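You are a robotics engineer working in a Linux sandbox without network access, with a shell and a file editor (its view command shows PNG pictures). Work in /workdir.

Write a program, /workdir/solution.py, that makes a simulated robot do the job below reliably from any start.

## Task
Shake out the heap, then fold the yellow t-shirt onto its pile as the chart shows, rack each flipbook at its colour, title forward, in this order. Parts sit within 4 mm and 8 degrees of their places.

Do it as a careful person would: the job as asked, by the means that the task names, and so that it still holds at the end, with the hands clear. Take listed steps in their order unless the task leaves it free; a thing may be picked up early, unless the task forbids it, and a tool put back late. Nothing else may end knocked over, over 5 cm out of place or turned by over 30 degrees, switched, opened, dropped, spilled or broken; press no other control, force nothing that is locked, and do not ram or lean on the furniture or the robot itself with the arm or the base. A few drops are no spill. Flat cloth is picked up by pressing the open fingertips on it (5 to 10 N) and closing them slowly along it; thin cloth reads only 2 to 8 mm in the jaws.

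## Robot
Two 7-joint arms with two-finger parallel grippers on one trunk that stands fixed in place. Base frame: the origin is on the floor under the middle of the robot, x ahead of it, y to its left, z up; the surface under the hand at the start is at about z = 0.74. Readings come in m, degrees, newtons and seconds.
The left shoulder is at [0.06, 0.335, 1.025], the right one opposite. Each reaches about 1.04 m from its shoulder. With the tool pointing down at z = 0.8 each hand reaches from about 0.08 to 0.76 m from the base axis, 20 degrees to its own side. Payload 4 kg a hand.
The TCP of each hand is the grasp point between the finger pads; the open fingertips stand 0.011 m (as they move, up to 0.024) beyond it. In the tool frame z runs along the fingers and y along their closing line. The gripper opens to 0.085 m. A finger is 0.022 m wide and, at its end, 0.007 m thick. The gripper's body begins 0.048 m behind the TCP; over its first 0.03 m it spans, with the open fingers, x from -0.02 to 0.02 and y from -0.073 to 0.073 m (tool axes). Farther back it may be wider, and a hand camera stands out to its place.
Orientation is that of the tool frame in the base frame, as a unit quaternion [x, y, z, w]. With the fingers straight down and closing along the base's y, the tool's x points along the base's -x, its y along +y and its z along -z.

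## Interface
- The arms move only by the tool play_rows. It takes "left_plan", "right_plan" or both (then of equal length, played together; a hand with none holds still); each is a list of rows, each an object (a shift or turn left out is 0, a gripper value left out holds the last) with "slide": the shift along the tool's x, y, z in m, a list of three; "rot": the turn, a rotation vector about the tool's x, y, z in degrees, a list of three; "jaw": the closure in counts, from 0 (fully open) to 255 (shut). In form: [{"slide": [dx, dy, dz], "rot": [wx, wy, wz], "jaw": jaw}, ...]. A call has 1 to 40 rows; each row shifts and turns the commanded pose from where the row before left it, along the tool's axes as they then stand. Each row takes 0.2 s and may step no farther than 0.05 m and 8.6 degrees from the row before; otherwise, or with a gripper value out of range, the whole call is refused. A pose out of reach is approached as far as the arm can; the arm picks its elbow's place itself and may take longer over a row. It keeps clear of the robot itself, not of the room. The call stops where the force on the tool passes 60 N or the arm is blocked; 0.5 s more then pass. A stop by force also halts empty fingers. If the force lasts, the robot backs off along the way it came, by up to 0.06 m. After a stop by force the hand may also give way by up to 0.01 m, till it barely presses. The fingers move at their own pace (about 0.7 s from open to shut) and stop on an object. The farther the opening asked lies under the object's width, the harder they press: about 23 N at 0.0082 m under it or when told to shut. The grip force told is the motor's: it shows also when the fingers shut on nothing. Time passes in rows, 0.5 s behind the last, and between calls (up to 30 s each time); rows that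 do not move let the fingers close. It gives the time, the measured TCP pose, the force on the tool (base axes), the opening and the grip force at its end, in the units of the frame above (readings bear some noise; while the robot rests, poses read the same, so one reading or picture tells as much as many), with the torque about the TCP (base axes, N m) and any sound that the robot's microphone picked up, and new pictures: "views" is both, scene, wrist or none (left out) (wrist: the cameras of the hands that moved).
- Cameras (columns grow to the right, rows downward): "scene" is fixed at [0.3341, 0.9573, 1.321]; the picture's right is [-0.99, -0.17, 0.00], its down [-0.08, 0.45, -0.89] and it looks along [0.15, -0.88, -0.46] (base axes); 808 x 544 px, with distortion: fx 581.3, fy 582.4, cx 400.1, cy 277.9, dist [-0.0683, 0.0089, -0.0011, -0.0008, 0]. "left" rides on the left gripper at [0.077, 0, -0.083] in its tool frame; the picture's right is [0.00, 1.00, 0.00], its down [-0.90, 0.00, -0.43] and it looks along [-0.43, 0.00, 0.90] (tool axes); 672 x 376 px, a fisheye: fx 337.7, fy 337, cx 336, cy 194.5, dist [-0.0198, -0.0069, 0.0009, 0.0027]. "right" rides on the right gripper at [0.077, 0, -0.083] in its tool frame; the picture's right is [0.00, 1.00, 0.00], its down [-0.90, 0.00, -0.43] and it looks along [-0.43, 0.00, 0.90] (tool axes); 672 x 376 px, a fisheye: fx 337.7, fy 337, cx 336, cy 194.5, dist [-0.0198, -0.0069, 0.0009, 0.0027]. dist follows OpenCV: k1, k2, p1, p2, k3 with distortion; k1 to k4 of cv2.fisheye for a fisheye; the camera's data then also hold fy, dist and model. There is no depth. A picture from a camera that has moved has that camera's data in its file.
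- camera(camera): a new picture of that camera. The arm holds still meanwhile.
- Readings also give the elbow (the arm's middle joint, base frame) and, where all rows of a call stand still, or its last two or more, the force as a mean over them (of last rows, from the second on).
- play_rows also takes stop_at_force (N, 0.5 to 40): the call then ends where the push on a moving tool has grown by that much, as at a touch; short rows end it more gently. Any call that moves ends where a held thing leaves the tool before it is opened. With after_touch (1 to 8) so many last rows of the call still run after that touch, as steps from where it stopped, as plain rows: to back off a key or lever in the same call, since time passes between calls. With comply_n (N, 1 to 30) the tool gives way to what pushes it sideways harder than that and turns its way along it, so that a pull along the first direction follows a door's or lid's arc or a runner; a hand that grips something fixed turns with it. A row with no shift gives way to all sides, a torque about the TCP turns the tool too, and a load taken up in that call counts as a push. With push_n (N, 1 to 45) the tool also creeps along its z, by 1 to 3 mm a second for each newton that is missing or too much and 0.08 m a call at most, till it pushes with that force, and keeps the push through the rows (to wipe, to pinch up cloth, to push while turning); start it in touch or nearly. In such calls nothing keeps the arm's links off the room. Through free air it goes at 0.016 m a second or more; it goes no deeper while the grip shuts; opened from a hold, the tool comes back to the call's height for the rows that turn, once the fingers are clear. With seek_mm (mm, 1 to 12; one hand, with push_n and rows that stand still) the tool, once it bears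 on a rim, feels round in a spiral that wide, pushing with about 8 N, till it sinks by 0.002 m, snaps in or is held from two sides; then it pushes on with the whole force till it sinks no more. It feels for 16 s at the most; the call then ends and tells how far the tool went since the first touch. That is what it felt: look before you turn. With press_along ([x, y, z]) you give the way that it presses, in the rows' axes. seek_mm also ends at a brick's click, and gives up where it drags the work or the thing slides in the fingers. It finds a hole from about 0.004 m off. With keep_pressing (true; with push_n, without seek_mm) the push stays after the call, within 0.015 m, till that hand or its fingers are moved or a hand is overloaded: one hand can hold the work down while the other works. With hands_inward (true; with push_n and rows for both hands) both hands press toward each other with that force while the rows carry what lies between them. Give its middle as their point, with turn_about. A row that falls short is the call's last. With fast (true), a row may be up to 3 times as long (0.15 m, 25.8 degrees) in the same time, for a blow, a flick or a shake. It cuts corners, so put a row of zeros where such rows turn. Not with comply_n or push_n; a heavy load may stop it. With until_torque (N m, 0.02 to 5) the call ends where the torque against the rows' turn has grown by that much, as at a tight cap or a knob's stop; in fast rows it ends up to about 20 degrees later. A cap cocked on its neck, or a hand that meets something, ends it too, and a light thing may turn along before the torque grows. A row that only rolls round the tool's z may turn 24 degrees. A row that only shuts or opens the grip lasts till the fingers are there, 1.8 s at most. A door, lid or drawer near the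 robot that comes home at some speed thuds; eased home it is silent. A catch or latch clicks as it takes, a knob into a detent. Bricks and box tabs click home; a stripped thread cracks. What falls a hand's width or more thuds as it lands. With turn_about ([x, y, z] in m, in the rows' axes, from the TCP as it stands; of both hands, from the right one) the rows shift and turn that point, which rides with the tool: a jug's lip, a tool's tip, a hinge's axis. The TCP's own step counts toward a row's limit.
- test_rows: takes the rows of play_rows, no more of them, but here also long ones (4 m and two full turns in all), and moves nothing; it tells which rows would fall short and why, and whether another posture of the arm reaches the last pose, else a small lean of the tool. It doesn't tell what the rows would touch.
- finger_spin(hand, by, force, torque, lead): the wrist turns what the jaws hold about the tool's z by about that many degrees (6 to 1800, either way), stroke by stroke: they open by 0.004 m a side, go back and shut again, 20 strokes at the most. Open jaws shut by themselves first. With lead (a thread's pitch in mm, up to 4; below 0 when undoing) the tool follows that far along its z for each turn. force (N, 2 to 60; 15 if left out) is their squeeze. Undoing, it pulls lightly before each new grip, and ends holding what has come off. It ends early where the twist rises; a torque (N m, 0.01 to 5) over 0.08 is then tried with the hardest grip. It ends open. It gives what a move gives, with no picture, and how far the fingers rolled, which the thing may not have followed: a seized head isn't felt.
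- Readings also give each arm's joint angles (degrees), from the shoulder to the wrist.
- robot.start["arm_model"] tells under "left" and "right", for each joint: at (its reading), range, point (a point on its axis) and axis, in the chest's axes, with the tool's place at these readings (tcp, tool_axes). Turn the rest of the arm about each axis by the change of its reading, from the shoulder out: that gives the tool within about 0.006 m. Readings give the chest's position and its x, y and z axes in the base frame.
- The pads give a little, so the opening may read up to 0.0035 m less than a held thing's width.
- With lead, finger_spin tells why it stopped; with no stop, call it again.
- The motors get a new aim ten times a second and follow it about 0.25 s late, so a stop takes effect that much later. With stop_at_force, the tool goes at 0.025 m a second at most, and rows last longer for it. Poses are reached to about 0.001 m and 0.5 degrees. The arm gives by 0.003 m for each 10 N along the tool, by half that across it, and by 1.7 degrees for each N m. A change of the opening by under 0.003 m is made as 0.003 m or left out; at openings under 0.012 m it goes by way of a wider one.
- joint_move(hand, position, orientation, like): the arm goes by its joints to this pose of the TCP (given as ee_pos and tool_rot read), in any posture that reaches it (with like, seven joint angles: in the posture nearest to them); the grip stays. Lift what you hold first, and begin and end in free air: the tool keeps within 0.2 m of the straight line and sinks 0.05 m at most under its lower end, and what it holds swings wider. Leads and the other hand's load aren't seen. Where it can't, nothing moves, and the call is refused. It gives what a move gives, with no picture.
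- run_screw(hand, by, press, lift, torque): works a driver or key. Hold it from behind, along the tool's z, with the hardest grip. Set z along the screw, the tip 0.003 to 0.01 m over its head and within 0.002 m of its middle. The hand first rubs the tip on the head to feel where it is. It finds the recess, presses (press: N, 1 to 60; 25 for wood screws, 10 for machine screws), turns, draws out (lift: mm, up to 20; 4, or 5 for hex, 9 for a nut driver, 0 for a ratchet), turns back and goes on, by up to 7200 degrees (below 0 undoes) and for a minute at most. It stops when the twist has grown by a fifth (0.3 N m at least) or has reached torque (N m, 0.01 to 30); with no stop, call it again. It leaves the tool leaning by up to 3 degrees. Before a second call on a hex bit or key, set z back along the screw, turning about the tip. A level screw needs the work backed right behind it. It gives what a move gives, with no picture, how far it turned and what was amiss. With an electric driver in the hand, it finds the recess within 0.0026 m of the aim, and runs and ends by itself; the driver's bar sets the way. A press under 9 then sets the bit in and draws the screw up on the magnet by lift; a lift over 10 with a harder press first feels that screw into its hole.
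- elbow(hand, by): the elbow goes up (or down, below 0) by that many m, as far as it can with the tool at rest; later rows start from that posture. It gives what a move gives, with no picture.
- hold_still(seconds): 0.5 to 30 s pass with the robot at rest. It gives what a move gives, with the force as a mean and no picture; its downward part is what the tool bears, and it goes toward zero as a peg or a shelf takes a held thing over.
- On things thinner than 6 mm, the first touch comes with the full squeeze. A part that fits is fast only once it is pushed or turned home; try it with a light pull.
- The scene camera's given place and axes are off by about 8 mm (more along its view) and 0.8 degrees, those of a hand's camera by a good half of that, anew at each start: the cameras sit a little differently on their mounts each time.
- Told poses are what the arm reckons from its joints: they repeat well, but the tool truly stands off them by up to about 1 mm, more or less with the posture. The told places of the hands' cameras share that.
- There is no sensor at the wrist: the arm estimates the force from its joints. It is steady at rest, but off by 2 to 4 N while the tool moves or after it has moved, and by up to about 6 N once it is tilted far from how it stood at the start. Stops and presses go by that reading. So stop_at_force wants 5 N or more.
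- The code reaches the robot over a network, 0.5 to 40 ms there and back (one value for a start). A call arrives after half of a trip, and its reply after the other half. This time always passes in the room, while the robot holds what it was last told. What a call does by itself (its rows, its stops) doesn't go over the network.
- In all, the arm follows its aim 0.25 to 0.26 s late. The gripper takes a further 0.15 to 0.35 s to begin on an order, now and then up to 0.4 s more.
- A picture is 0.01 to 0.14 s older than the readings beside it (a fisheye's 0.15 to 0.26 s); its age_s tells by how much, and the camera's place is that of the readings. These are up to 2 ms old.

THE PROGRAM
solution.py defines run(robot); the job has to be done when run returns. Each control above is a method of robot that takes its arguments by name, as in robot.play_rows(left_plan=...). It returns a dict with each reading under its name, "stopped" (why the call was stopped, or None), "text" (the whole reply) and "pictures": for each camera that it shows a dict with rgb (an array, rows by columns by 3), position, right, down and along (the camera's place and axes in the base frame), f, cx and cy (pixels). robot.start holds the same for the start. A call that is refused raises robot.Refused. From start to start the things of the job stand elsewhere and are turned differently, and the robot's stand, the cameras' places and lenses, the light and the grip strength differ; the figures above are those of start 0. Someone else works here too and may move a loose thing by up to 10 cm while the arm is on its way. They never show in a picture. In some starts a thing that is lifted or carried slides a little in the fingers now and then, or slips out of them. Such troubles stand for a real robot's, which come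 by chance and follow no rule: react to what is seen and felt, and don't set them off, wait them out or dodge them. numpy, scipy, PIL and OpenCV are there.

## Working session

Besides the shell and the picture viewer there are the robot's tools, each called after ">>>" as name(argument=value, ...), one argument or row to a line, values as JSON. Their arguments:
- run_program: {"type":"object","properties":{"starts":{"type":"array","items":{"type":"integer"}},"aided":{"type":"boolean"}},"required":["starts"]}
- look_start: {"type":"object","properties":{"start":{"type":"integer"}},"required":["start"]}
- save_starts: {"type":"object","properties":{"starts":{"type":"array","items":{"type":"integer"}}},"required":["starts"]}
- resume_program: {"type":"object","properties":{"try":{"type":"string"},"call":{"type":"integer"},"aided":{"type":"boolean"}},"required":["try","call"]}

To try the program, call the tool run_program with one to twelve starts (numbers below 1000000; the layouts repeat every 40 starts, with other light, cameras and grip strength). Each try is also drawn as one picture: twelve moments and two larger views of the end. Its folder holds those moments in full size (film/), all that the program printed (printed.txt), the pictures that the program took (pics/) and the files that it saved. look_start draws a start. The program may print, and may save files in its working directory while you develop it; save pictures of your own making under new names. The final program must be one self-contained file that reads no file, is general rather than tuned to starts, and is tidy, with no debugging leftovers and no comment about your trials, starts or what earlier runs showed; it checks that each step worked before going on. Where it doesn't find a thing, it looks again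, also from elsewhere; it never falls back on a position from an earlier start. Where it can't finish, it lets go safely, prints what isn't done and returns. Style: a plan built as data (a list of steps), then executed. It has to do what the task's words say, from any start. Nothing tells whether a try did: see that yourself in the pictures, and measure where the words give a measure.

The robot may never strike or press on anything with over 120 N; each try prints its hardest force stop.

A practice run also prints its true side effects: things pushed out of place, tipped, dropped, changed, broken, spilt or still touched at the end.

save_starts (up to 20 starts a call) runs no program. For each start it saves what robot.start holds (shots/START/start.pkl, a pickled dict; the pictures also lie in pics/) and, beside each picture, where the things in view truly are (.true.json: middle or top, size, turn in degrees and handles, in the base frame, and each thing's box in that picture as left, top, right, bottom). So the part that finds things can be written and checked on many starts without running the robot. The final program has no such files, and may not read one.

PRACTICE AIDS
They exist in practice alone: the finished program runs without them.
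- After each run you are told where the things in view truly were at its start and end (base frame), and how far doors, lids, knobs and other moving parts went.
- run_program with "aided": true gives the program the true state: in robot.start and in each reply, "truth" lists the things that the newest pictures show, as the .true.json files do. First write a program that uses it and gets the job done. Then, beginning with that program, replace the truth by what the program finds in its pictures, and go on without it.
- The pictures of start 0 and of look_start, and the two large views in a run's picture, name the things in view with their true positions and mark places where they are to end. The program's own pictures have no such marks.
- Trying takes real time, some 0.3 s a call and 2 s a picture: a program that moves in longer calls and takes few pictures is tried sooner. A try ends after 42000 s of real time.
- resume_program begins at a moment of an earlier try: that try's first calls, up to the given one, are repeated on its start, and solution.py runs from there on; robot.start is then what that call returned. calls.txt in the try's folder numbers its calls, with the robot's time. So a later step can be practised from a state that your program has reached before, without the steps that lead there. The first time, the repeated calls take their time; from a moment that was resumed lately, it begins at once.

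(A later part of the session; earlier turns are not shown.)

View /workdir/tmp/m.png

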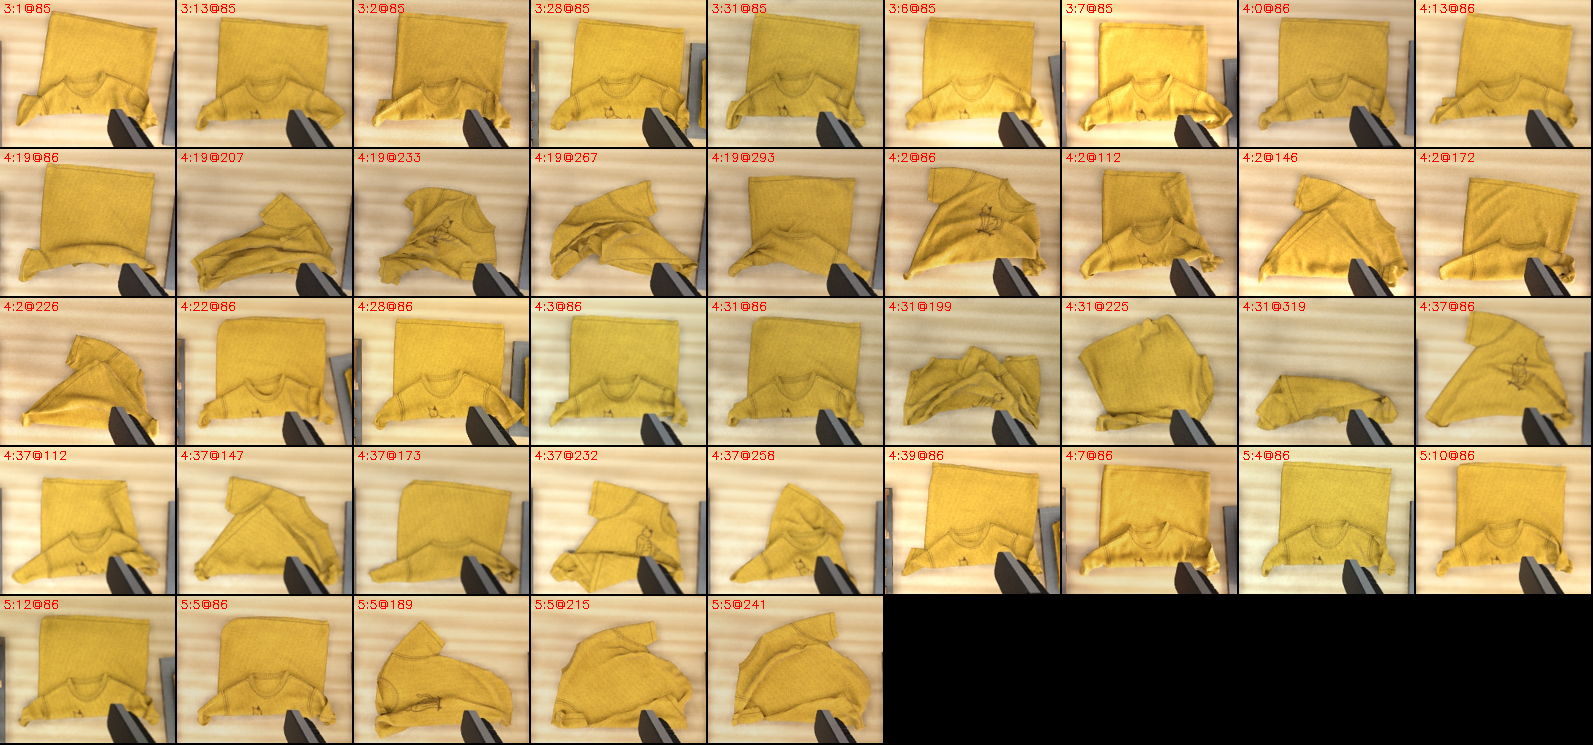

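```bash
cd /workdir; ls; wc -l src/parts/*.py; cat solution.py; cat src/hook.py; cat src/ed.py; cat src/build.py
```

```text
pics
runs
shots
solution.py
src
start0
tmp
   47 src/parts/00_head.py
  132 src/parts/10_geometry.py
  107 src/parts/20_view.py
  101 src/parts/30_rig.py
  103 src/parts/40_findrack.py
  122 src/parts/50_findshirt.py
  130 src/parts/60_survey.py
  118 src/parts/62_cloth.py
  131 src/parts/64_spread.py
  164 src/parts/66_fold.py
   83 src/parts/70_books.py
   56 src/parts/90_plan.py
 1294 total
import sys; sys.path.insert(0,'/workdir/src')
from hook import *
def stereo(job, tag):
    rig, pile = job.rig, job.pile; vs = []
    t = pile.point(0, 0, PILE_TOP + 0.02)
    rig.call('camera', camera='scene')
    vs.append(dict(look_down(job, 'right', pile.moved(-0.025), 0.4).__dict__))
    for l in (0.07, -0.07):
        rig.move({'right': sight('right', pile.point(-0.025, l, TABLE + 0.4), t, pile.heading)}); rig.settle(); vs.append(dict(rig.look('right').__dict__))
    pickle.dump(vs, open(f'stereo_{tag}.pkl', 'wb'))
def run(robot):
    s = start_no()
    main.NEAR = s not in (4, 10, 12, 5); main.SHAKE = s in (34, 29, 9, 32)
    install(); watch(100); job = Job(robot)
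    plan = PLAN[:7] + [Step('sa', partial(stereo, tag='a'), STACK, 1), PLAN[7], Step('sb', partial(stereo, tag='b'), STACK, 1)]
    try: log('UNDONE', execute(job, stepped(plan)))
    except Exception: log(traceback.format_exc())
"""dev logging around main"""
import sys, os, time, builtins, json, pickle, traceback
sys.path.insert(0, '/workdir/src')
import numpy as np, cv2
np.set_printoptions(precision=4, suppress=True, linewidth=200)
import main
from main import *
_log = None
def log(*a):
    global _log
    if _log is None: _log = open('log.txt', 'a')
    builtins.print(*a, file=_log, flush=True)
def start_no(): return int(os.getcwd().split('start')[-1].split('_')[0])
def run_no(): return int(os.path.basename(os.getcwd()).split('_')[0])
N = [0]
def install():
    main.print = log
    inner = main.Rig.call
    def call(self, control, **kw):
        t = time.time(); f = sys._getframe(1); names = []
        while f and len(names) < 5:
            if f.f_code.co_filename.endswith(('main.py', 'solution.py')): names.append(f.f_code.co_name)
            f = f.f_back
        try: out = inner(self, control, **kw)
        except main.Trouble as e:
            log('   REFUSED', control, '<'.join(names), str(e)[:300]); raise
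        N[0] += 1
        extra = {k: v for k, v in out.items() if not k.startswith(('left_', 'right_', 'chest', 'left j', 'right j')) and k not in ('text', 'truth', 'pictures', 'time', 'stopped', 'taken')}
        log(N[0], control, kw.get('camera', ''), '<'.join(names), 't %.1f' % self.state['time'], 'real %.0f' % (time.time() - t), out.get('stopped') or '', extra or '')
        for h in main.HANDS:
            if h + '_plan' in kw or kw.get('hand') == h:
                log('      ', h[0], self.pose(h)[0], 'F', self.state[h + '_ft_force'], 'op', self.state[h + '_opening'], self.state[h + '_gripper_force'], 'q', np.round(self.state[h + '_joint angles']).astype(int).tolist())
        if control == 'camera':
            for t_ in out.get('truth') or []:
                if t_['name'] == 'yellow t-shirt': log('       TRUTH', {k: v for k, v in t_.items() if k not in ('name', 'box')})
        return out
    main.Rig.call = call
def load(path, mount=None):
    d = json.load(open(path[:-4] + '.json')); d['rgb'] = cv2.imread(path)[:, :, ::-1].copy()
    return main.View(d, np.zeros(6) if mount is None else mount)
def truth(s):
    T = []
    for c in ('scene', 'left', 'right'):
        try: d = json.load(open(f'/workdir/shots/{s % 40}/pics/000_{c}.true.json'))
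        except OSError: continue
        T += [t for t in d['things'] if not any(u['centre'] == t['centre'] for u in T)]
    return T
def show(path, ims, cols, flip=True):
    ims = [np.clip(i * (255 if i.dtype == bool else 1), 0, 255).astype(np.uint8) for i in ims]
    if flip: ims = [i[::-1, ::-1] for i in ims]
    import cam; cam.save(path, [np.ascontiguousarray(i) for i in ims], cols)
class TimeUp(Exception): pass
def watch(limit_min, scene=('pinch', 'carry', 'release')):
    """scene pictures after cloth moves, overlays of every shape, and a wall-clock limit"""
    t0 = time.time(); K = [0]
    def wrap_(name):
        f = getattr(main, name)
        def g(job, *a, **k):
            if name == 'pinch' and time.time() - t0 > 60 * limit_min: raise TimeUp()
            try: return f(job, *a, **k)
            finally:
                who = sys._getframe(1).f_code.co_name
                if who != 'shake':
                    rgb = job.rig.call('camera', camera='scene')['pictures']['scene']['rgb']
                    cv2.imwrite('s%03d_%s_%s.jpg' % (N[0], who, name), rgb[:, :, ::-1])
        setattr(main, name, g)
    for n in scene: wrap_(n)
    ys = main.yellow_shapes
    def shapes(views, patch):
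        out = ys(views, patch)
        im = views[-1].sample(patch.points)[0].copy()
        for sh in out:
            l = patch.frame.local(sh.outline)
            im[np.round((l[:, 0] - patch.ahead[0]) / patch.pitch).astype(int), np.round((l[:, 1] - patch.left[0]) / patch.pitch).astype(int)] = (0, 0, 255)
        im = np.clip(im, 0, 255).astype(np.uint8)[::-1, ::-1, ::-1].copy()
        cv2.putText(im, '%d@%d' % (start_no(), N[0]), (3, 14), 0, 0.5, (0, 0, 255), 1)
        cv2.imwrite('o%03d.png' % N[0], im)
        pickle.dump(([dict(v.__dict__) for v in views], (patch.frame.origin, patch.frame.heading, patch.ahead[-1], patch.left[-1], patch.z, patch.pitch)), open('v%03d.pkl' % N[0], 'wb'))
        return out
    main.yellow_shapes = shapes
def save_job(job):
    pickle.dump(dict({k: v for k, v in job.__dict__.items() if k != 'rig'}, mounts=job.rig.mounts), open('job%03d.pkl' % N[0], 'wb'))
def load_job(job, path):
    d = pickle.load(open(path, 'rb')); job.rig.mounts.update(d.pop('mounts')); job.__dict__.update(d)
def stepped(plan):
    def w(st):
        def f(job):
            log('STEP', st.name, N[0]); save_job(job); st.action(job)
        return st._replace(action=f)
    return [w(s) for s in plan]
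def reshape(path):
    vs, (o, h, a, l, z, p) = pickle.load(open(path, 'rb')); views = []
    for d in vs: v = main.View.__new__(main.View); v.__dict__.update(d); views.append(v)
    return views, main.Patch(main.Frame(o, h), a, l, z, p)
P='/workdir/src/parts/'
def sub(f,a,b):
    import glob
    f=glob.glob(P+f+'*')[0]
    s=open(f).read(); assert s.count(a)==1,(f,a,s.count(a)); open(f,'w').write(s.replace(a,b))
import glob
open('/workdir/src/main.py','w').write('\n\n'.join(open(f).read() for f in sorted(glob.glob('/workdir/src/parts/*.py'))))
```

```bash
cd /workdir; cat src/parts/00_head.py src/parts/10_geometry.py src/parts/20_view.py src/parts/30_rig.py
```

```text
"""Shake out, fold and stack the t-shirt, then rack the flipbooks by colour."""
import itertools
from collections import Counter, namedtuple
from functools import partial

import cv2
import numpy as np
from scipy import ndimage
from scipy.optimize import least_squares, linear_sum_assignment
from scipy.spatial.transform import Rotation

HANDS = ("left", "right")
SIDE = {"left": 1, "right": -1}
OTHER = {"left": "right", "right": "left"}
UP = np.array([0.0, 0.0, 1.0])
TABLE = 0.74

# The robot. Tool axes: z along the fingers, y along their closing line, camera on the +x side.
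SHOULDER = {hand: np.array([0.06, 0.335 * SIDE[hand], 1.025]) for hand in HANDS}
UPPER_ARM, FOREARM, WRIST_TO_TCP = 0.4208, 0.3143, 0.3095
ARM_FOLDED, ARM_SPAN, WRIST_BEND = 0.275, 0.70, 106.0
FINGER_TIP = 0.022
CAMERA_PLACE = np.array([0.077, 0.0, -0.083])
CAMERA_AXES = np.array([[0, 1, 0], [-0.9034, 0, -0.4288], [-0.4288, 0, 0.9034]]).T
FINGER_IN_PICTURE = np.array([(35, 380), (75, 295), (130, 280), (185, 228), (238, 228), (240, 310), (205, 380)])
OPEN, SHUT = 0, 255

# The shirt, lying flat and as the chart folds it, and its pile.
SHIRT_LONG, BODY_HALF, CUFF_SPAN = 0.425, 0.153, 0.445
FOLDED_LONG, FOLDED_HALF = 0.224, 0.091
PILE_TOP = TABLE + 0.051
BESIDE_PILE = 0.148     # from the pile's middle to where open fingers clear its board

# The rack, in a frame between the dots of its middle tier: (ahead, left, height) of each colour dot.
BOARD_TOP = TABLE + 0.009
DOTS = np.array([(0.044 * (tier - 1), 0.038 * side, BOARD_TOP + 0.009 + 0.02 * tier)
                 for tier in range(3) for side in (1, -1)])
DOT_RADIUS, DOT_TO_POCKET, POCKET_DEPTH = 0.0062, 0.0208, 0.016
BOOK_THICK, BOOK_WIDE, BOOK_TALL = 0.012, 0.056, 0.104


class Trouble(Exception):
    """A step did not work out."""


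class Missed(Trouble):
    """The fingers came up empty, and the work lies as it did."""
# ---------------------------------------------------------------- geometry

def vec(*values):
    return np.array(values, float)


def unit(v):
    return np.asarray(v, float) / np.linalg.norm(v)


def at_height(point, z):
    return vec(point[0], point[1], z)


def turn(axis, degrees):
    i, j = {"x": (1, 2), "y": (2, 0), "z": (0, 1)}[axis]
    matrix, angle = np.eye(3), np.radians(degrees)
    matrix[i, i] = matrix[j, j] = np.cos(angle)
    matrix[j, i], matrix[i, j] = np.sin(angle), -np.sin(angle)
    return matrix


def heading_of(v):
    return float(np.degrees(np.arctan2(v[1], v[0])))


def towards(heading):
    return turn("z", heading)[:, 0]


def wrap(degrees):
    return (degrees + 180.0) % 360.0 - 180.0


class Frame:
    """An upright frame: `ahead` runs along its heading, `left` across it."""

    def __init__(self, origin, heading=0.0):
        self.origin, self.heading = at_height(origin, 0.0), float(heading)
        self.axes = turn("z", heading)

    def point(self, ahead, left=0.0, z=TABLE):
        return self.origin + np.stack(np.broadcast_arrays(ahead, left, z), -1) @ self.axes.T

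    def local(self, points):
        return (np.asarray(points)[..., :2] - self.origin[:2]) @ self.axes[:2, :2]

    def moved(self, ahead, left=0.0, by=0.0):
        return Frame(self.point(ahead, left), self.heading + by)


def facing(heading, lean=0.0, roll=0.0):
    """Fingers down, tilted by `lean` toward `heading` and by `roll` to its left; the camera leads."""
    return turn("z", heading) @ turn("x", roll) @ turn("y", -lean) @ np.diag([1.0, -1.0, -1.0])


def tilted(axes, heading, by):
    """The same tool with its fingers swung further toward `heading`."""
    return turn("z", heading) @ turn("y", -by) @ turn("z", -heading) @ axes


def bearing(hand, point):
    return heading_of(point - SHOULDER[hand])


def stretch(hand, place, axes):
    """How far the wrist is from the shoulder at this tool pose."""
    return np.linalg.norm(place - WRIST_TO_TCP * axes[:, 2] - SHOULDER[hand])


def tips_at(point, axes, clear=0.0):
    """The tool pose that puts the lowest edge of the fingertips `clear` above a point."""
    return point - FINGER_TIP * axes[:, 2] + (0.011 * abs(axes[2, 0]) + clear) * UP, axes


def lean_for(hand, points, heading, liked=0):
    """The lean toward `heading`, nearest to the liked one, with which the fingertips reach all the points."""
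    for lean in sorted(range(-20, 70), key=lambda lean: abs(lean - liked)):
        if all(ARM_FOLDED < stretch(hand, *tips_at(point, facing(heading, lean))) < ARM_SPAN for point in points):
            return lean
    return 70


def sight(hand, place, target, heading=0.0):
    """The tool pose whose camera looks at `target` from `place`, or from as near it as the arm gets."""
    place = np.array(place, float)
    for _ in range(80):
        along = unit(target - place)
        right = unit(np.cross(along, towards(heading)))
        axes = np.array([right, np.cross(along, right), along]).T @ CAMERA_AXES.T
        tcp = place - axes @ CAMERA_PLACE
        span = stretch(hand, tcp, axes)
        if ARM_FOLDED < span < ARM_SPAN:
            break
        place += 0.01 * towards(bearing(hand, place)) * (1 if span <= ARM_FOLDED else -1)
    return tcp, axes


def elbow_up(hand, place, axes):
    """The joint angles that give a tool pose with the elbow on top."""
    wrist = place - WRIST_TO_TCP * axes[:, 2] - SHOULDER[hand]
    span = np.linalg.norm(wrist)

    def corner(a, b, opposite):
        return np.degrees(np.arccos(np.clip((a * a + b * b - opposite ** 2) / (2 * a * b), -1, 1)))

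    swing = heading_of(wrist)
    shoulder = np.degrees(np.arccos(wrist[2] / span)) - corner(UPPER_ARM, span, FOREARM)
    elbow = 180.0 - corner(UPPER_ARM, FOREARM, span)
    wrist_turn = (turn("z", swing) @ turn("y", shoulder + elbow)).T @ axes @ turn("z", 180)
    roll = heading_of(wrist_turn[:, 2])
    roll = roll if abs(roll) < 100 else wrap(roll + 180)
    rest = turn("z", -roll) @ wrist_turn
    pitch, spin = heading_of(rest[[2, 0], 2]), heading_of(rest[1, [1, 0]])
    side = SIDE[hand]
    return [float(angle) for angle in (-side * swing, shoulder, 0, elbow, side * roll, pitch, side * spin)]


def within_reach(hand, point, axes, give=0.0):
    """The pose with the fingertips at a point, tilted from `axes` no more than the arm needs.

    With `give`, the point may come that much nearer to the shoulder."""
    heading = bearing(hand, point)
    for nearer in np.arange(0.0, give + 0.001, 0.02):
        for by in sorted(range(-40, 86, 2), key=abs):
            pose = tips_at(point - nearer * towards(heading), tilted(axes, heading, by))
            downward = -pose[1][2, 2]
            span = ARM_SPAN + (0.02 if downward < 0.35 else 0.0)
            if downward > 0.05 and ARM_FOLDED < stretch(hand, *pose) < span:
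                if abs(elbow_up(hand, *pose)[5]) < WRIST_BEND:
                    return pose
    raise Trouble(f"the {hand} hand cannot reach {np.round(point, 2)}")
# ---------------------------------------------------------------- pictures

def tint_of(colours):
    """How yellow each colour is."""
    red, green, blue = np.moveaxis(colours + 4.0, -1, 0)
    return np.log(np.sqrt(red * green) / blue)


class View:
    """A hand camera's picture. `mount` is that camera's shift and turn from its told place."""

    def __init__(self, picture, mount):
        self.rgb = np.asarray(picture["rgb"])
        self.mount = mount
        self.told_place = np.array(picture["position"], float)
        self.told_axes = np.array([picture["right"], picture["down"], picture["along"]], float).T
        self.focal = vec(picture["f"], picture["fy"])
        self.middle = vec(picture["cx"], picture["cy"])
        self.lens = np.append(np.asarray(picture["dist"], float)[::-1], 1.0)
        self.free = np.ones(self.rgb.shape[:2], np.uint8)
        mirrored = FINGER_IN_PICTURE * (-1, 1) + (self.rgb.shape[1], 0)
        cv2.fillPoly(self.free, [FINGER_IN_PICTURE, mirrored], 0)
        smooth = cv2.blur(self.rgb, (3, 3))
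        self.free[(tint_of(smooth) > 0.7) & (smooth[..., 0] > 110)] = 1

    @property
    def place(self):
        return self.told_place + self.told_axes @ self.mount[:3]

    @property
    def axes(self):
        return self.told_axes @ Rotation.from_rotvec(self.mount[3:]).as_matrix()

    def pixels(self, points):
        seen = (points - self.place) @ self.axes
        radius = np.linalg.norm(seen[..., :2], axis=-1, keepdims=True) + 1e-9
        angle = np.arctan2(radius, seen[..., 2:])
        bent = angle * np.polyval(self.lens, np.minimum(angle, 1.4) ** 2)
        return self.middle + self.focal * seen[..., :2] * bent / radius

    def rays(self, pixels):
        flat = (np.asarray(pixels, float) - self.middle) / self.focal
        bent = np.linalg.norm(flat, axis=-1, keepdims=True) + 1e-9
        angle = bent
        for _ in range(4):
            angle = bent / np.polyval(self.lens, angle ** 2)
        return np.concatenate([flat / bent * np.sin(angle), np.cos(angle)], -1) @ self.axes.T

    def hide(self, frame, ahead, left, top):
        """Leave out the part of the picture that a box on the table takes up."""
        steps = np.linspace(-1, 1, 5)
        box = frame.point(ahead * steps[:, None, None], left * steps[None, :, None], vec(TABLE, top))
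        corners = np.clip(self.pixels(box).reshape(-1, 2), -2000, 2000).astype(np.int32)
        cv2.fillConvexPoly(self.free, cv2.convexHull(corners), 0)

    def sample(self, points):
        """The colours at a grid of points, and which of them are in the picture, clear of the fingers."""
        where = self.pixels(points).astype(np.float32)
        colours = cv2.remap(self.rgb.astype(np.float32), where, None, cv2.INTER_LINEAR)
        return colours, cv2.remap(self.free, where, None, cv2.INTER_NEAREST) > 0


class Patch:
    """A level grid of points about a frame's origin: rows run ahead, columns to the left."""

    def __init__(self, frame, ahead, left, z, pitch):
        self.frame, self.z, self.pitch = frame, z, pitch
        self.ahead = pitch * np.arange(-round(ahead / pitch), round(ahead / pitch) + 1)
        self.left = pitch * np.arange(-round(left / pitch), round(left / pitch) + 1)
        self.points = frame.point(self.ahead[:, None], self.left[None, :], z)

    def point(self, row, column):
        return self.frame.point(self.ahead[0] + self.pitch * row, self.left[0] + self.pitch * column, self.z)


def calibrate(views):
    """Fit the views' common mount so that the rays to features which two of them show meet."""
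    mount, sift, matcher = views[0].mount, cv2.SIFT_create(contrastThreshold=0.015), cv2.BFMatcher()
    features = [sift.detectAndCompute(cv2.cvtColor(view.rgb, cv2.COLOR_RGB2GRAY), view.free) for view in views]
    pairs = []
    for i, j in itertools.combinations(range(len(views)), 2):
        (spots_i, marks_i), (spots_j, marks_j) = features[i], features[j]
        if min(len(spots_i), len(spots_j)) < 2:
            continue
        good = [a for a, b in matcher.knnMatch(marks_i, marks_j, k=2) if a.distance < 0.75 * b.distance]
        if good:
            pairs.append((views[i], np.array([spots_i[m.queryIdx].pt for m in good]),
                          views[j], np.array([spots_j[m.trainIdx].pt for m in good])))
    expected = np.repeat([0.003, 0.005], 3)

    def misses(scaled):
        mount[:] = scaled * expected
        found = [scaled]
        for a, pixels_a, b, pixels_b in pairs:
            base = unit(b.place - a.place)
            normal_a, normal_b = np.cross(base, a.rays(pixels_a)), np.cross(base, b.rays(pixels_b))
            spread = np.sqrt(np.sum(normal_a ** 2 + normal_b ** 2, 1))
            found.append(a.focal[0] * np.cross(normal_a, normal_b) @ base / spread)
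        return np.concatenate(found)

    scaled = np.zeros(6)
    for tolerance in (3.0, 1.0, 0.5):
        scaled = least_squares(misses, scaled, loss="cauchy", f_scale=tolerance).x
    agreeing = int(np.sum(np.abs(misses(scaled)[6:]) < 1.0))
    if agreeing < 40:
        mount[:] = 0.0
    return agreeing >= 40
# ---------------------------------------------------------------- arms

class Rig:
    """The robot's controls in terms of base-frame poses: a pose is (place, axes)."""

    def __init__(self, robot):
        self.robot = robot
        self.state = dict(robot.start)
        self.mounts = {hand: np.zeros(6) for hand in HANDS}
        self.aims = {}

    def call(self, control, **arguments):
        try:
            reply = getattr(self.robot, control)(**arguments)
        except self.robot.Refused as refusal:
            raise Trouble(f"{control} was refused: {refusal}") from refusal
        self.state.update(reply)
        return reply

    def pose(self, hand):
        return vec(*self.state[hand + "_ee_pos"]), Rotation.from_quat(self.state[hand + "_tool_rot"]).as_matrix()

    def opening(self, hand):
        return self.state[hand + "_opening"]

    def force(self, hand):
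        return vec(*self.state[hand + "_ft_force"])

    def commanded(self, hand):
        """Where rows start from: an arm that presses on something stands short of its aim."""
        if hand in self.aims and np.linalg.norm(self.force(hand)) > 3.5:
            return self.aims[hand]
        return self.pose(hand)

    def follow(self, ways, step=0.045, twist=8.0, slack=0.016, **options):
        """Lead the hands together through their ways, lists of (place, axes) or (place, axes, jaw).

        Returns why a touch stopped them, if `stop_at_force` is given and one did."""
        here = {hand: self.commanded(hand) for hand in ways}
        plans = {hand: [] for hand in ways}
        for goals in zip(*ways.values()):
            legs = {hand: (goal[0] - here[hand][0], Rotation.from_matrix(here[hand][1].T @ goal[1]).as_rotvec())
                    for hand, goal in zip(ways, goals)}
            count = max(1, *(int(np.ceil(max(np.linalg.norm(shift) / step, np.degrees(np.linalg.norm(spin)) / twist)))
                             for shift, spin in legs.values()))
            for hand, goal in zip(ways, goals):
                shift, spin = legs[hand]
                for k in range(count):
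                    axes = here[hand][1] @ Rotation.from_rotvec(spin * k / count).as_matrix()
                    row = {"slide": (axes.T @ shift / count).tolist(), "rot": np.degrees(spin / count).tolist()}
                    plans[hand].append({**row, "jaw": int(goal[2])} if len(goal) > 2 else row)
                here[hand] = goal[:2]
        stopped = None
        for first in range(0, len(next(iter(plans.values()))), 40):
            rows = {hand + "_plan": plan[first:first + 40] for hand, plan in plans.items()}
            stopped = self.call("play_rows", **rows, **options).get("stopped")
            if stopped:
                break
        missed = [hand for hand in ways if np.linalg.norm(self.pose(hand)[0] - here[hand][0]) > slack]
        if not (stopped or missed):
            self.aims.update(here)
            return None
        for hand in ways:
            self.aims.pop(hand, None)
        if stopped and "stop_at_force" in options and "left the tool" not in stopped:
            return stopped
        raise Trouble(stopped or f"the {missed[0]} hand fell short of its place")

    def move(self, goals, **options):
        return self.follow({hand: [goal] for hand, goal in goals.items()}, **options)

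    def dash(self, ways):
        self.follow(ways, step=0.14, twist=20.0, slack=0.025, fast=True)

    def shifted(self, hand, shift):
        place, axes = self.pose(hand)
        return place + shift, axes

    def tips(self, hand):
        place, axes = self.pose(hand)
        return place + FINGER_TIP * axes[:, 2]

    def travel(self, hand, place, axes):
        """Go through free air by the joints, which also sets the elbow back on top."""
        self.aims.pop(hand, None)
        try:
            self.call("joint_move", hand=hand, position=place.tolist(), like=elbow_up(hand, place, axes),
                      orientation=Rotation.from_matrix(axes).as_quat().tolist())
        except Trouble:
            self.move({hand: (place, axes)})
        if np.linalg.norm(self.pose(hand)[0] - place) > 0.012:
            raise Trouble(f"the {hand} hand did not get to its place")

    def jaws(self, closures):
        self.call("play_rows", **{hand + "_plan": [{"jaw": int(jaw)}] for hand, jaw in closures.items()})

    def look(self, hand):
        return View(self.call("camera", camera=hand)["pictures"][hand], self.mounts[hand])

    def settle(self):
        self.call("hold_still", seconds=0.5)
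```

```bash
cd /workdir; cat src/parts/40_findrack.py src/parts/50_findshirt.py src/parts/60_survey.py
```

```text
# ---------------------------------------------------------------- finding the rack and the books

def shades(colours):
    """Colours as brightness (at half weight) and two opponent tints, all logarithmic."""
    red, green, blue = np.moveaxis(np.log(np.asarray(colours, np.float32) + 16.0), -1, 0)
    return np.stack([(red + green + blue) / 6.0, red - green, (red + green) / 2.0 - blue], -1)


def disc(radius):
    span = np.arange(-int(radius) - 1, int(radius) + 2)
    return np.clip(radius + 0.5 - np.hypot(span[:, None], span[None, :]), 0, 1).astype(np.float32)


def dot_contrast(view, patch):
    """How much a dot-sized disc at each point differs from the plain wood to both sides of it."""
    colours, seen = view.sample(patch.points)
    kernel = disc(DOT_RADIUS / patch.pitch)
    mean = cv2.filter2D(shades(colours), -1, kernel / kernel.sum())
    gap = round(2.6 * DOT_RADIUS / patch.pitch)
    before, after = np.roll(mean, gap, 1), np.roll(mean, -gap, 1)
    contrast = np.linalg.norm(mean - (before + after) / 2, axis=-1) - np.linalg.norm(before - after, axis=-1)
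    wooden = np.minimum(before[..., 2], after[..., 2]) > 0.05
    return np.maximum(contrast, 0.0) * (seen & wooden)


def spot_rack(view):
    """The rack's frame, roughly, from its pattern of six dots; None if the view does not show it."""
    best, pitch = (0.0, None), 0.002
    for heading in range(-30, 31, 5):
        frame = Frame(view.place, heading)
        patches = [Patch(frame, 0.36, 0.6, z, pitch) for z in DOTS[::2, 2]]
        maps = [ndimage.maximum_filter(dot_contrast(view, patch), 3) for patch in patches]
        scores = np.sort([np.roll(maps[i // 2], -np.round(dot[:2] / pitch).astype(int), (0, 1))
                          for i, dot in enumerate(DOTS)], 0)
        score = scores[:3].mean(0) * (scores[0] > 0.02)
        if score.max() > best[0]:
            cell = np.unravel_index(score.argmax(), score.shape)
            best = (score.max(), Frame(patches[0].point(*cell), heading))
    return best[1] if best[0] > 0.15 else None


def measure_rack(view, rack):
    """The rack's exact frame and its dots' colours (None where one is hidden), or None."""
    places, colours = {}, [None] * len(DOTS)
    for i, dot in enumerate(DOTS):
        patch = Patch(rack.moved(*dot[:2]), 0.014, 0.032, dot[2], 0.0004)
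        near = np.hypot(patch.ahead[:, None], patch.left[None, :]) < 0.009
        contrast = dot_contrast(view, patch) * near
        if contrast.max() < 0.12:
            continue
        row, column = np.unravel_index(contrast.argmax(), contrast.shape)
        patch = Patch(Frame(patch.point(row, column), rack.heading), 0.0085, 0.012, dot[2], 0.0004)
        sample = view.sample(patch.points)[0]
        radius = np.hypot(patch.ahead[:, None], patch.left[None, :])
        colour, wood = np.median(sample[radius < 0.003], 0), np.median(sample[:, [0, -1]], (0, 1))
        inside = (sample - wood) @ (colour - wood) > 0.5 * np.sum((colour - wood) ** 2)
        inside = ndimage.binary_opening(inside & (radius < 0.0085), disc(10) > 0.5)
        if 0.7 < inside.sum() * patch.pitch ** 2 / (np.pi * DOT_RADIUS ** 2) < 1.3:
            places[i], colours[i] = patch.point(*ndimage.center_of_mass(inside))[:2], colour
    if len(places) < 4:
        return None
    model, found = DOTS[list(places)], np.array(list(places.values()))

    def misses(pose):
        return (Frame(pose, pose[2]).point(*model.T)[:, :2] - found).ravel()

    fit = least_squares(misses, [*rack.origin[:2], rack.heading], loss="cauchy", f_scale=0.0007,
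                        x_scale=[0.001, 0.001, 1.0])
    return (Frame(fit.x, fit.x[2]), colours) if np.median(np.abs(fit.fun)) < 0.0015 else None


def book_face_score(view, patch, colour):
    """How well an even, sharply bounded face of a book's colour and cross-section fits at each point."""
    sample, seen = view.sample(patch.points)
    shade = shades(sample)
    thick, wide = round(BOOK_THICK / patch.pitch / 2), round(BOOK_WIDE / patch.pitch / 2)
    rim = round(0.002 / patch.pitch)
    inner = (2 * (wide - rim) + 1, 2 * (thick - rim) + 1)
    mean = cv2.blur(shade, inner)
    unevenness = np.sum(cv2.blur(shade ** 2, inner) - mean ** 2, -1)
    edges = []
    for axis, half, strip in ((0, thick, (inner[0], rim | 1)), (1, wide, (rim | 1, inner[1]))):
        band = cv2.blur(shade, strip)
        step = np.linalg.norm(np.roll(band, rim, axis) - np.roll(band, -rim, axis), axis=-1)
        edges += [np.log(np.roll(step, side * half, axis) + 0.02) for side in (1, -1)]
    mismatch = np.sum((mean - shades(colour)) ** 2, -1) / 0.45 ** 2
    visible = cv2.blur(seen.astype(np.float32), inner) > 0.5
    return np.exp(np.mean(edges, 0) - mismatch) / (1.0 + unevenness / 0.08 ** 2) * visible


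def find_book(view, around, reach, colour, top):
    """The frame of the top face, at height `top`, of the upright book of this colour; or None."""
    found = around
    for span, pitch, turns in ((reach, 0.001, range(-12, 13, 4)), ((0.002, 0.002), 0.0004, np.arange(-3, 3.1, 0.75))):
        fits = []
        for by in turns:
            patch = Patch(found.moved(0, 0, by), span[0] + 0.012, span[1] + 0.034, top, pitch)
            within = (np.abs(patch.ahead[:, None]) <= span[0]) & (np.abs(patch.left[None, :]) <= span[1])
            score = book_face_score(view, patch, colour) * within
            cell = np.unravel_index(score.argmax(), score.shape)
            fits.append((score[cell], Frame(patch.point(*cell), patch.frame.heading)))
        best, found = max(fits, key=lambda fit: fit[0])
    return found if best > 0.13 else None
# ---------------------------------------------------------------- finding the shirt and the pile

class Shape:
    """The outline of a piece of yellow cloth, seen from above."""

    def __init__(self, patch, mask, views=()):
        self.patch, self.mask, self.views = patch, mask, views
        contours = cv2.findContours(mask.astype(np.uint8), cv2.RETR_EXTERNAL, cv2.CHAIN_APPROX_NONE)[0]
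        columns, rows = max(contours, key=len)[:, 0].T
        self.outline = patch.point(rows, columns)
        self.inside = patch.points[mask]
        self.centre = self.inside.mean(0)
        self.area = mask.sum() * patch.pitch ** 2

    def side_edge(self, frame, ahead, side, band=0.01):
        """How far the cloth reaches to one side of the frame's axis, that far along it."""
        local = frame.local(self.outline)
        across = side * local[np.abs(local[:, 0] - ahead) < band, 1]
        return across.max() if len(across) else 0.0

    def end_edge(self, frame, left, end, band=0.01):
        """How far along the frame's axis the cloth's far (+1) or near (-1) end lies."""
        local = frame.local(self.outline)
        along = end * local[np.abs(local[:, 1] - left) < band, 0]
        return end * along.max() if len(along) else 0.0

    def straightened(self, frame, stations):
        """The frame moved onto the line midway between the cloth's sides at these stations."""
        middles = [(self.side_edge(frame, at, 1, 0.004) - self.side_edge(frame, at, -1, 0.004)) / 2 for at in stations]
        slope, offset = np.polyfit(stations, middles, 1)
        return frame.moved(0.0, offset, np.degrees(np.arctan(slope)))

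    def farthest(self, point):
        return self.outline[np.linalg.norm((self.outline - point)[:, :2], axis=1).argmax()]

    def nearest(self, point):
        return self.inside[np.linalg.norm((self.inside - point)[:, :2], axis=1).argmin()]

    def inset(self, tip, by):
        """A point that far into the cloth from a tip of its outline."""
        near = self.inside[np.linalg.norm((self.inside - tip)[:, :2], axis=1) < 0.05]
        return at_height(tip + by * unit(at_height(near.mean(0) - tip, 0.0)), TABLE)


def yellow_shapes(views, patch):
    """The pieces of cloth that the views agree on, largest first."""
    shown, denied = np.zeros((2, *patch.points.shape[:2]), bool)
    for view in views:
        colours, seen = view.sample(patch.points)
        tint, light = tint_of(cv2.GaussianBlur(colours, (0, 0), 0.7)), colours.sum(-1)
        seen &= light > 70
        plain = seen & (tint < 0.7)
        if plain.any():
            wood = np.median(tint[plain & (light >= np.percentile(light[plain], 60))])
            glare = np.clip((colours[..., 1] - 215) / 40, 0, 1)
            yellow = tint > np.maximum(wood + 0.38 - 0.25 * glare, 0.43)
            shown |= seen & yellow
            denied |= seen & ~yellow
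    labels, count = ndimage.label(ndimage.binary_opening(shown & ~denied, np.ones((3, 3))))
    masks = [ndimage.binary_fill_holes(labels == label) for label in range(1, count + 1)
             if np.sum(labels == label) * patch.pitch ** 2 > 0.011]
    return sorted((Shape(patch, mask, views) for mask in masks), key=lambda shape: -shape.area)


def on_grey(shape):
    """The share of a shape's surroundings that is grey board."""
    ring = ndimage.binary_dilation(shape.mask, iterations=7) & ~ndimage.binary_dilation(shape.mask, iterations=2)
    colours, seen = shape.views[0].sample(shape.patch.points)
    grey = (tint_of(colours) < 0.15) & (colours.sum(-1) < 560)
    return np.sum(grey & ring & seen) / max(1, np.sum(ring & seen))


def box_of(shape, heading):
    """The frame, length and width of the smallest rectangle round a shape, turned near `heading`."""
    boxes = []
    for by in np.arange(-30, 30.1, 0.5):
        frame = Frame(shape.centre, heading + by)
        local = frame.local(shape.outline)
        low, high = local.min(0), local.max(0)
        boxes.append((frame.moved(*(low + high) / 2), *(high - low)))
    return min(boxes, key=lambda box: box[1] * box[2])


def fit_hem(shape, headings):
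    """How badly a flat, free hem end fits at best, and the frame in its middle that points out of the shirt."""
    fits = []
    for heading in headings:
        frame = Frame(shape.centre, heading)
        ahead, left = frame.local(shape.outline).T
        front = np.median(ahead[ahead > ahead.max() - 0.025])
        end = ahead > front - 0.09
        middle, half = (left[end].max() + left[end].min()) / 2, np.ptp(left[end]) / 2
        miss = np.minimum(np.abs(ahead[end] - front), np.abs(np.abs(left[end] - middle) - BODY_HALF))
        fits.append((np.sqrt(np.mean(miss ** 2)) + 0.3 * abs(half - BODY_HALF), frame.moved(front, middle)))
    return min(fits, key=lambda fit: fit[0])


def shows_print(shape, frame):
    """Whether the drawing on the shirt's front shows, given the frame at its collar."""
    patch = Patch(frame.moved(0.165), 0.06, 0.055, shape.patch.z, 0.001)
    shares = []
    for view in shape.views:
        colours, seen = view.sample(patch.points)
        light = cv2.GaussianBlur(colours[..., :2].sum(-1), (0, 0), 0.8)
        lines = light < 0.86 * cv2.morphologyEx(light, cv2.MORPH_CLOSE, np.ones((7, 7), np.uint8))
        shares.append(np.sum(lines & seen) / max(1, seen.sum()))
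    print("print share", shares)
    return max(shares) > 0.006


def flat_frame(shape, hem):
    """The frame from the collar toward the hem, if the whole body lies flat and both sleeves are out."""
    frame = shape.straightened(hem.moved(-SHIRT_LONG), np.linspace(0.25, 0.39, 8))
    collar = np.mean([shape.end_edge(frame, side * 0.05, -1, 0.02) for side in (1, -1)])
    frame = frame.moved(collar)
    length = shape.end_edge(frame, 0.0, 1, 0.1)
    shoulders = [shape.end_edge(frame, side * 0.11, -1) for side in (1, -1)]
    sleeves = [shape.side_edge(frame, 0.13, side, 0.04) for side in (1, -1)]
    waist = [shape.side_edge(frame, at, side) for at in (0.25, 0.32) for side in (1, -1)]
    print("flat?", length, np.round(shoulders, 3), np.round(sleeves, 3), np.round(waist, 3), frame.origin, frame.heading)
    whole = abs(length - SHIRT_LONG) < 0.022 and max(shoulders) < 0.06 and min(sleeves) > BODY_HALF - 0.012
    return frame if whole and np.ptp(waist) < 0.025 else None
# ---------------------------------------------------------------- survey

class Job:
    """The robot and what has been found out about the work."""

    def __init__(self, robot):
        self.rig = Rig(robot)
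        self.rack = self.colours = self.pile = None
        self.work = None        # frame of the free table, where the collar is to lie
        self.shirt = None       # frame of the spread shirt, from its collar toward its hem
        self.last_seen = None   # where to look for the shirt first
        self.spread = None      # its shape as it lay spread
        self.edges = {}         # how far each folded side lies from the shirt's middle
        self.holding = set()    # the hands that have cloth in them


def nearer_hand(point):
    return min(HANDS, key=lambda hand: np.linalg.norm(point - SHOULDER[hand]))


def look_down(job, hand, frame, height):
    target = frame.point(0.0)
    job.rig.travel(hand, *sight(hand, target + height * UP, target, frame.heading))
    job.rig.settle()
    return job.rig.look(hand)


def calibrate_over(job, hand, target, overview):
    """Picture a spot from several sides and fit the camera's mount to those pictures."""
    views = [overview]
    for ahead, left, height, heading in ((0, 0.11, 0.28, -70), (0.03, 0.06, 0.25, -30), (0, 0, 0.32, 0),
                                         (0.06, -0.05, 0.25, 30), (0, -0.11, 0.28, 70)):
        job.rig.travel(hand, *sight(hand, target + vec(ahead, left, height), target, heading))
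        job.rig.settle()
        views.append(job.rig.look(hand))
    calibrate(views)
    print(hand, "mount", job.rig.mounts[hand])


def overviews(job, hand):
    """Pictures from high above one place after another on a hand's side of the table."""
    for ahead, aside in ((0.53, 0.31), (0.5, 0.6), (0.5, 0.02), (0.75, 0.3), (0.36, 0.3)):
        yield look_down(job, hand, Frame(vec(ahead, SIDE[hand] * aside)), 0.52)


def survey_rack(job):
    for view in overviews(job, "left"):
        rough = spot_rack(view)
        if rough:
            job.work = rough.moved(-0.236, -0.35)
            park(job, "right")
            calibrate_over(job, "left", rough.point(-0.05, 0, TABLE + 0.05), view)
            measured = measure_rack(look_down(job, "left", rough.moved(-0.03), 0.34), spot_rack(view) or rough)
            if measured and all(colour is not None for colour in measured[1]):
                job.rack, job.colours = measured
                return
    raise Trouble("the rack is not to be seen")


def look_at_pile(job, around, z):
    view = look_down(job, "right", around.moved(-0.025), 0.4)
    shapes = yellow_shapes([view], Patch(around, 0.17, 0.16, z, 0.001))
    return min(shapes, key=lambda shape: np.linalg.norm(around.local(shape.centre)), default=None)


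def survey_pile(job):
    park(job, "left")
    for view in overviews(job, "right"):
        shapes = yellow_shapes([view], Patch(Frame(view.place), 0.4, 0.65, PILE_TOP - 0.015, 0.002))
        rough = max(shapes, key=on_grey, default=None)
        if rough is None or on_grey(rough) < 0.4:
            continue
        calibrate_over(job, "right", rough.centre + vec(0.04, 0, 0), view)
        pile = Frame(rough.centre)
        for _ in range(2):
            shape = look_at_pile(job, pile, PILE_TOP - 0.012)
            pile, length, width = box_of(shape, 0.0) if shape else (pile, 0.0, 0.0)
        print("pile", pile.origin, pile.heading, length, width)
        if abs(length - FOLDED_LONG) < 0.04 and abs(width - 2 * FOLDED_HALF) < 0.04:
            job.pile = pile
            job.last_seen = next((other.centre for other in shapes if other is not rough), pile.point(0.3))
            job.work = work_frame(job)
            return
    raise Trouble("the pile is not to be seen")


def work_frame(job):
    """The free table between pile and rack: midway, but with room for a hand beside the books."""
    gap = -job.rack.local(job.pile.origin)[1]
    return job.rack.moved(-0.236, -np.clip(gap / 2 - 0.005, 0.328, 0.36))


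def park(job, hand):
    """Take a hand out to its own side of the work, unless it is there already."""
    place = job.rig.pose(hand)[0]
    if SIDE[hand] * job.work.local(place)[1] < 0.3 or place[2] < TABLE + 0.2:
        spot = job.work.point(0.22, SIDE[hand] * 0.38, TABLE + 0.3)
        job.rig.travel(hand, *within_reach(hand, spot, facing(0, 15), give=0.2))


def hide_furniture(job, view):
    view.hide(job.pile, 0.13, 0.108, PILE_TOP)
    view.hide(job.rack.moved(-0.076), 0.165, 0.08, BOARD_TOP + BOOK_TALL)
    return view


def observe(job, focus, offsets=(0.0,), height=0.5, z=TABLE + 0.008):
    """The shirt's shape from above `focus`, or None; several sideways offsets see round the fingers."""
    eye = nearer_hand(focus)
    park(job, OTHER[eye])
    views = []
    for left in offsets:
        views.append(hide_furniture(job, look_down(job, eye, Frame(focus).moved(-0.02, left), height)))
    shapes = yellow_shapes(views, Patch(Frame(focus), 0.36, 0.42, z, 0.002))
    return shapes[0] if shapes else None


def find_shirt(job):
    """The shirt's shape, wherever it lies."""
    foci = [job.last_seen] + [job.work.point(*spot) for spot in ((0.2, 0), (0.45, -0.35), (0.45, 0.1), (0.2, 0.45))]
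    for focus in foci:
        for _ in range(3):
            shape = observe(job, focus, (0.11, -0.11), z=TABLE + 0.004)
            if shape is None:
                break
            job.last_seen = shape.centre
            if np.linalg.norm((shape.centre - focus)[:2]) < 0.11:
                return shape
            focus = shape.centre
    raise Trouble("the shirt is not to be seen")
```

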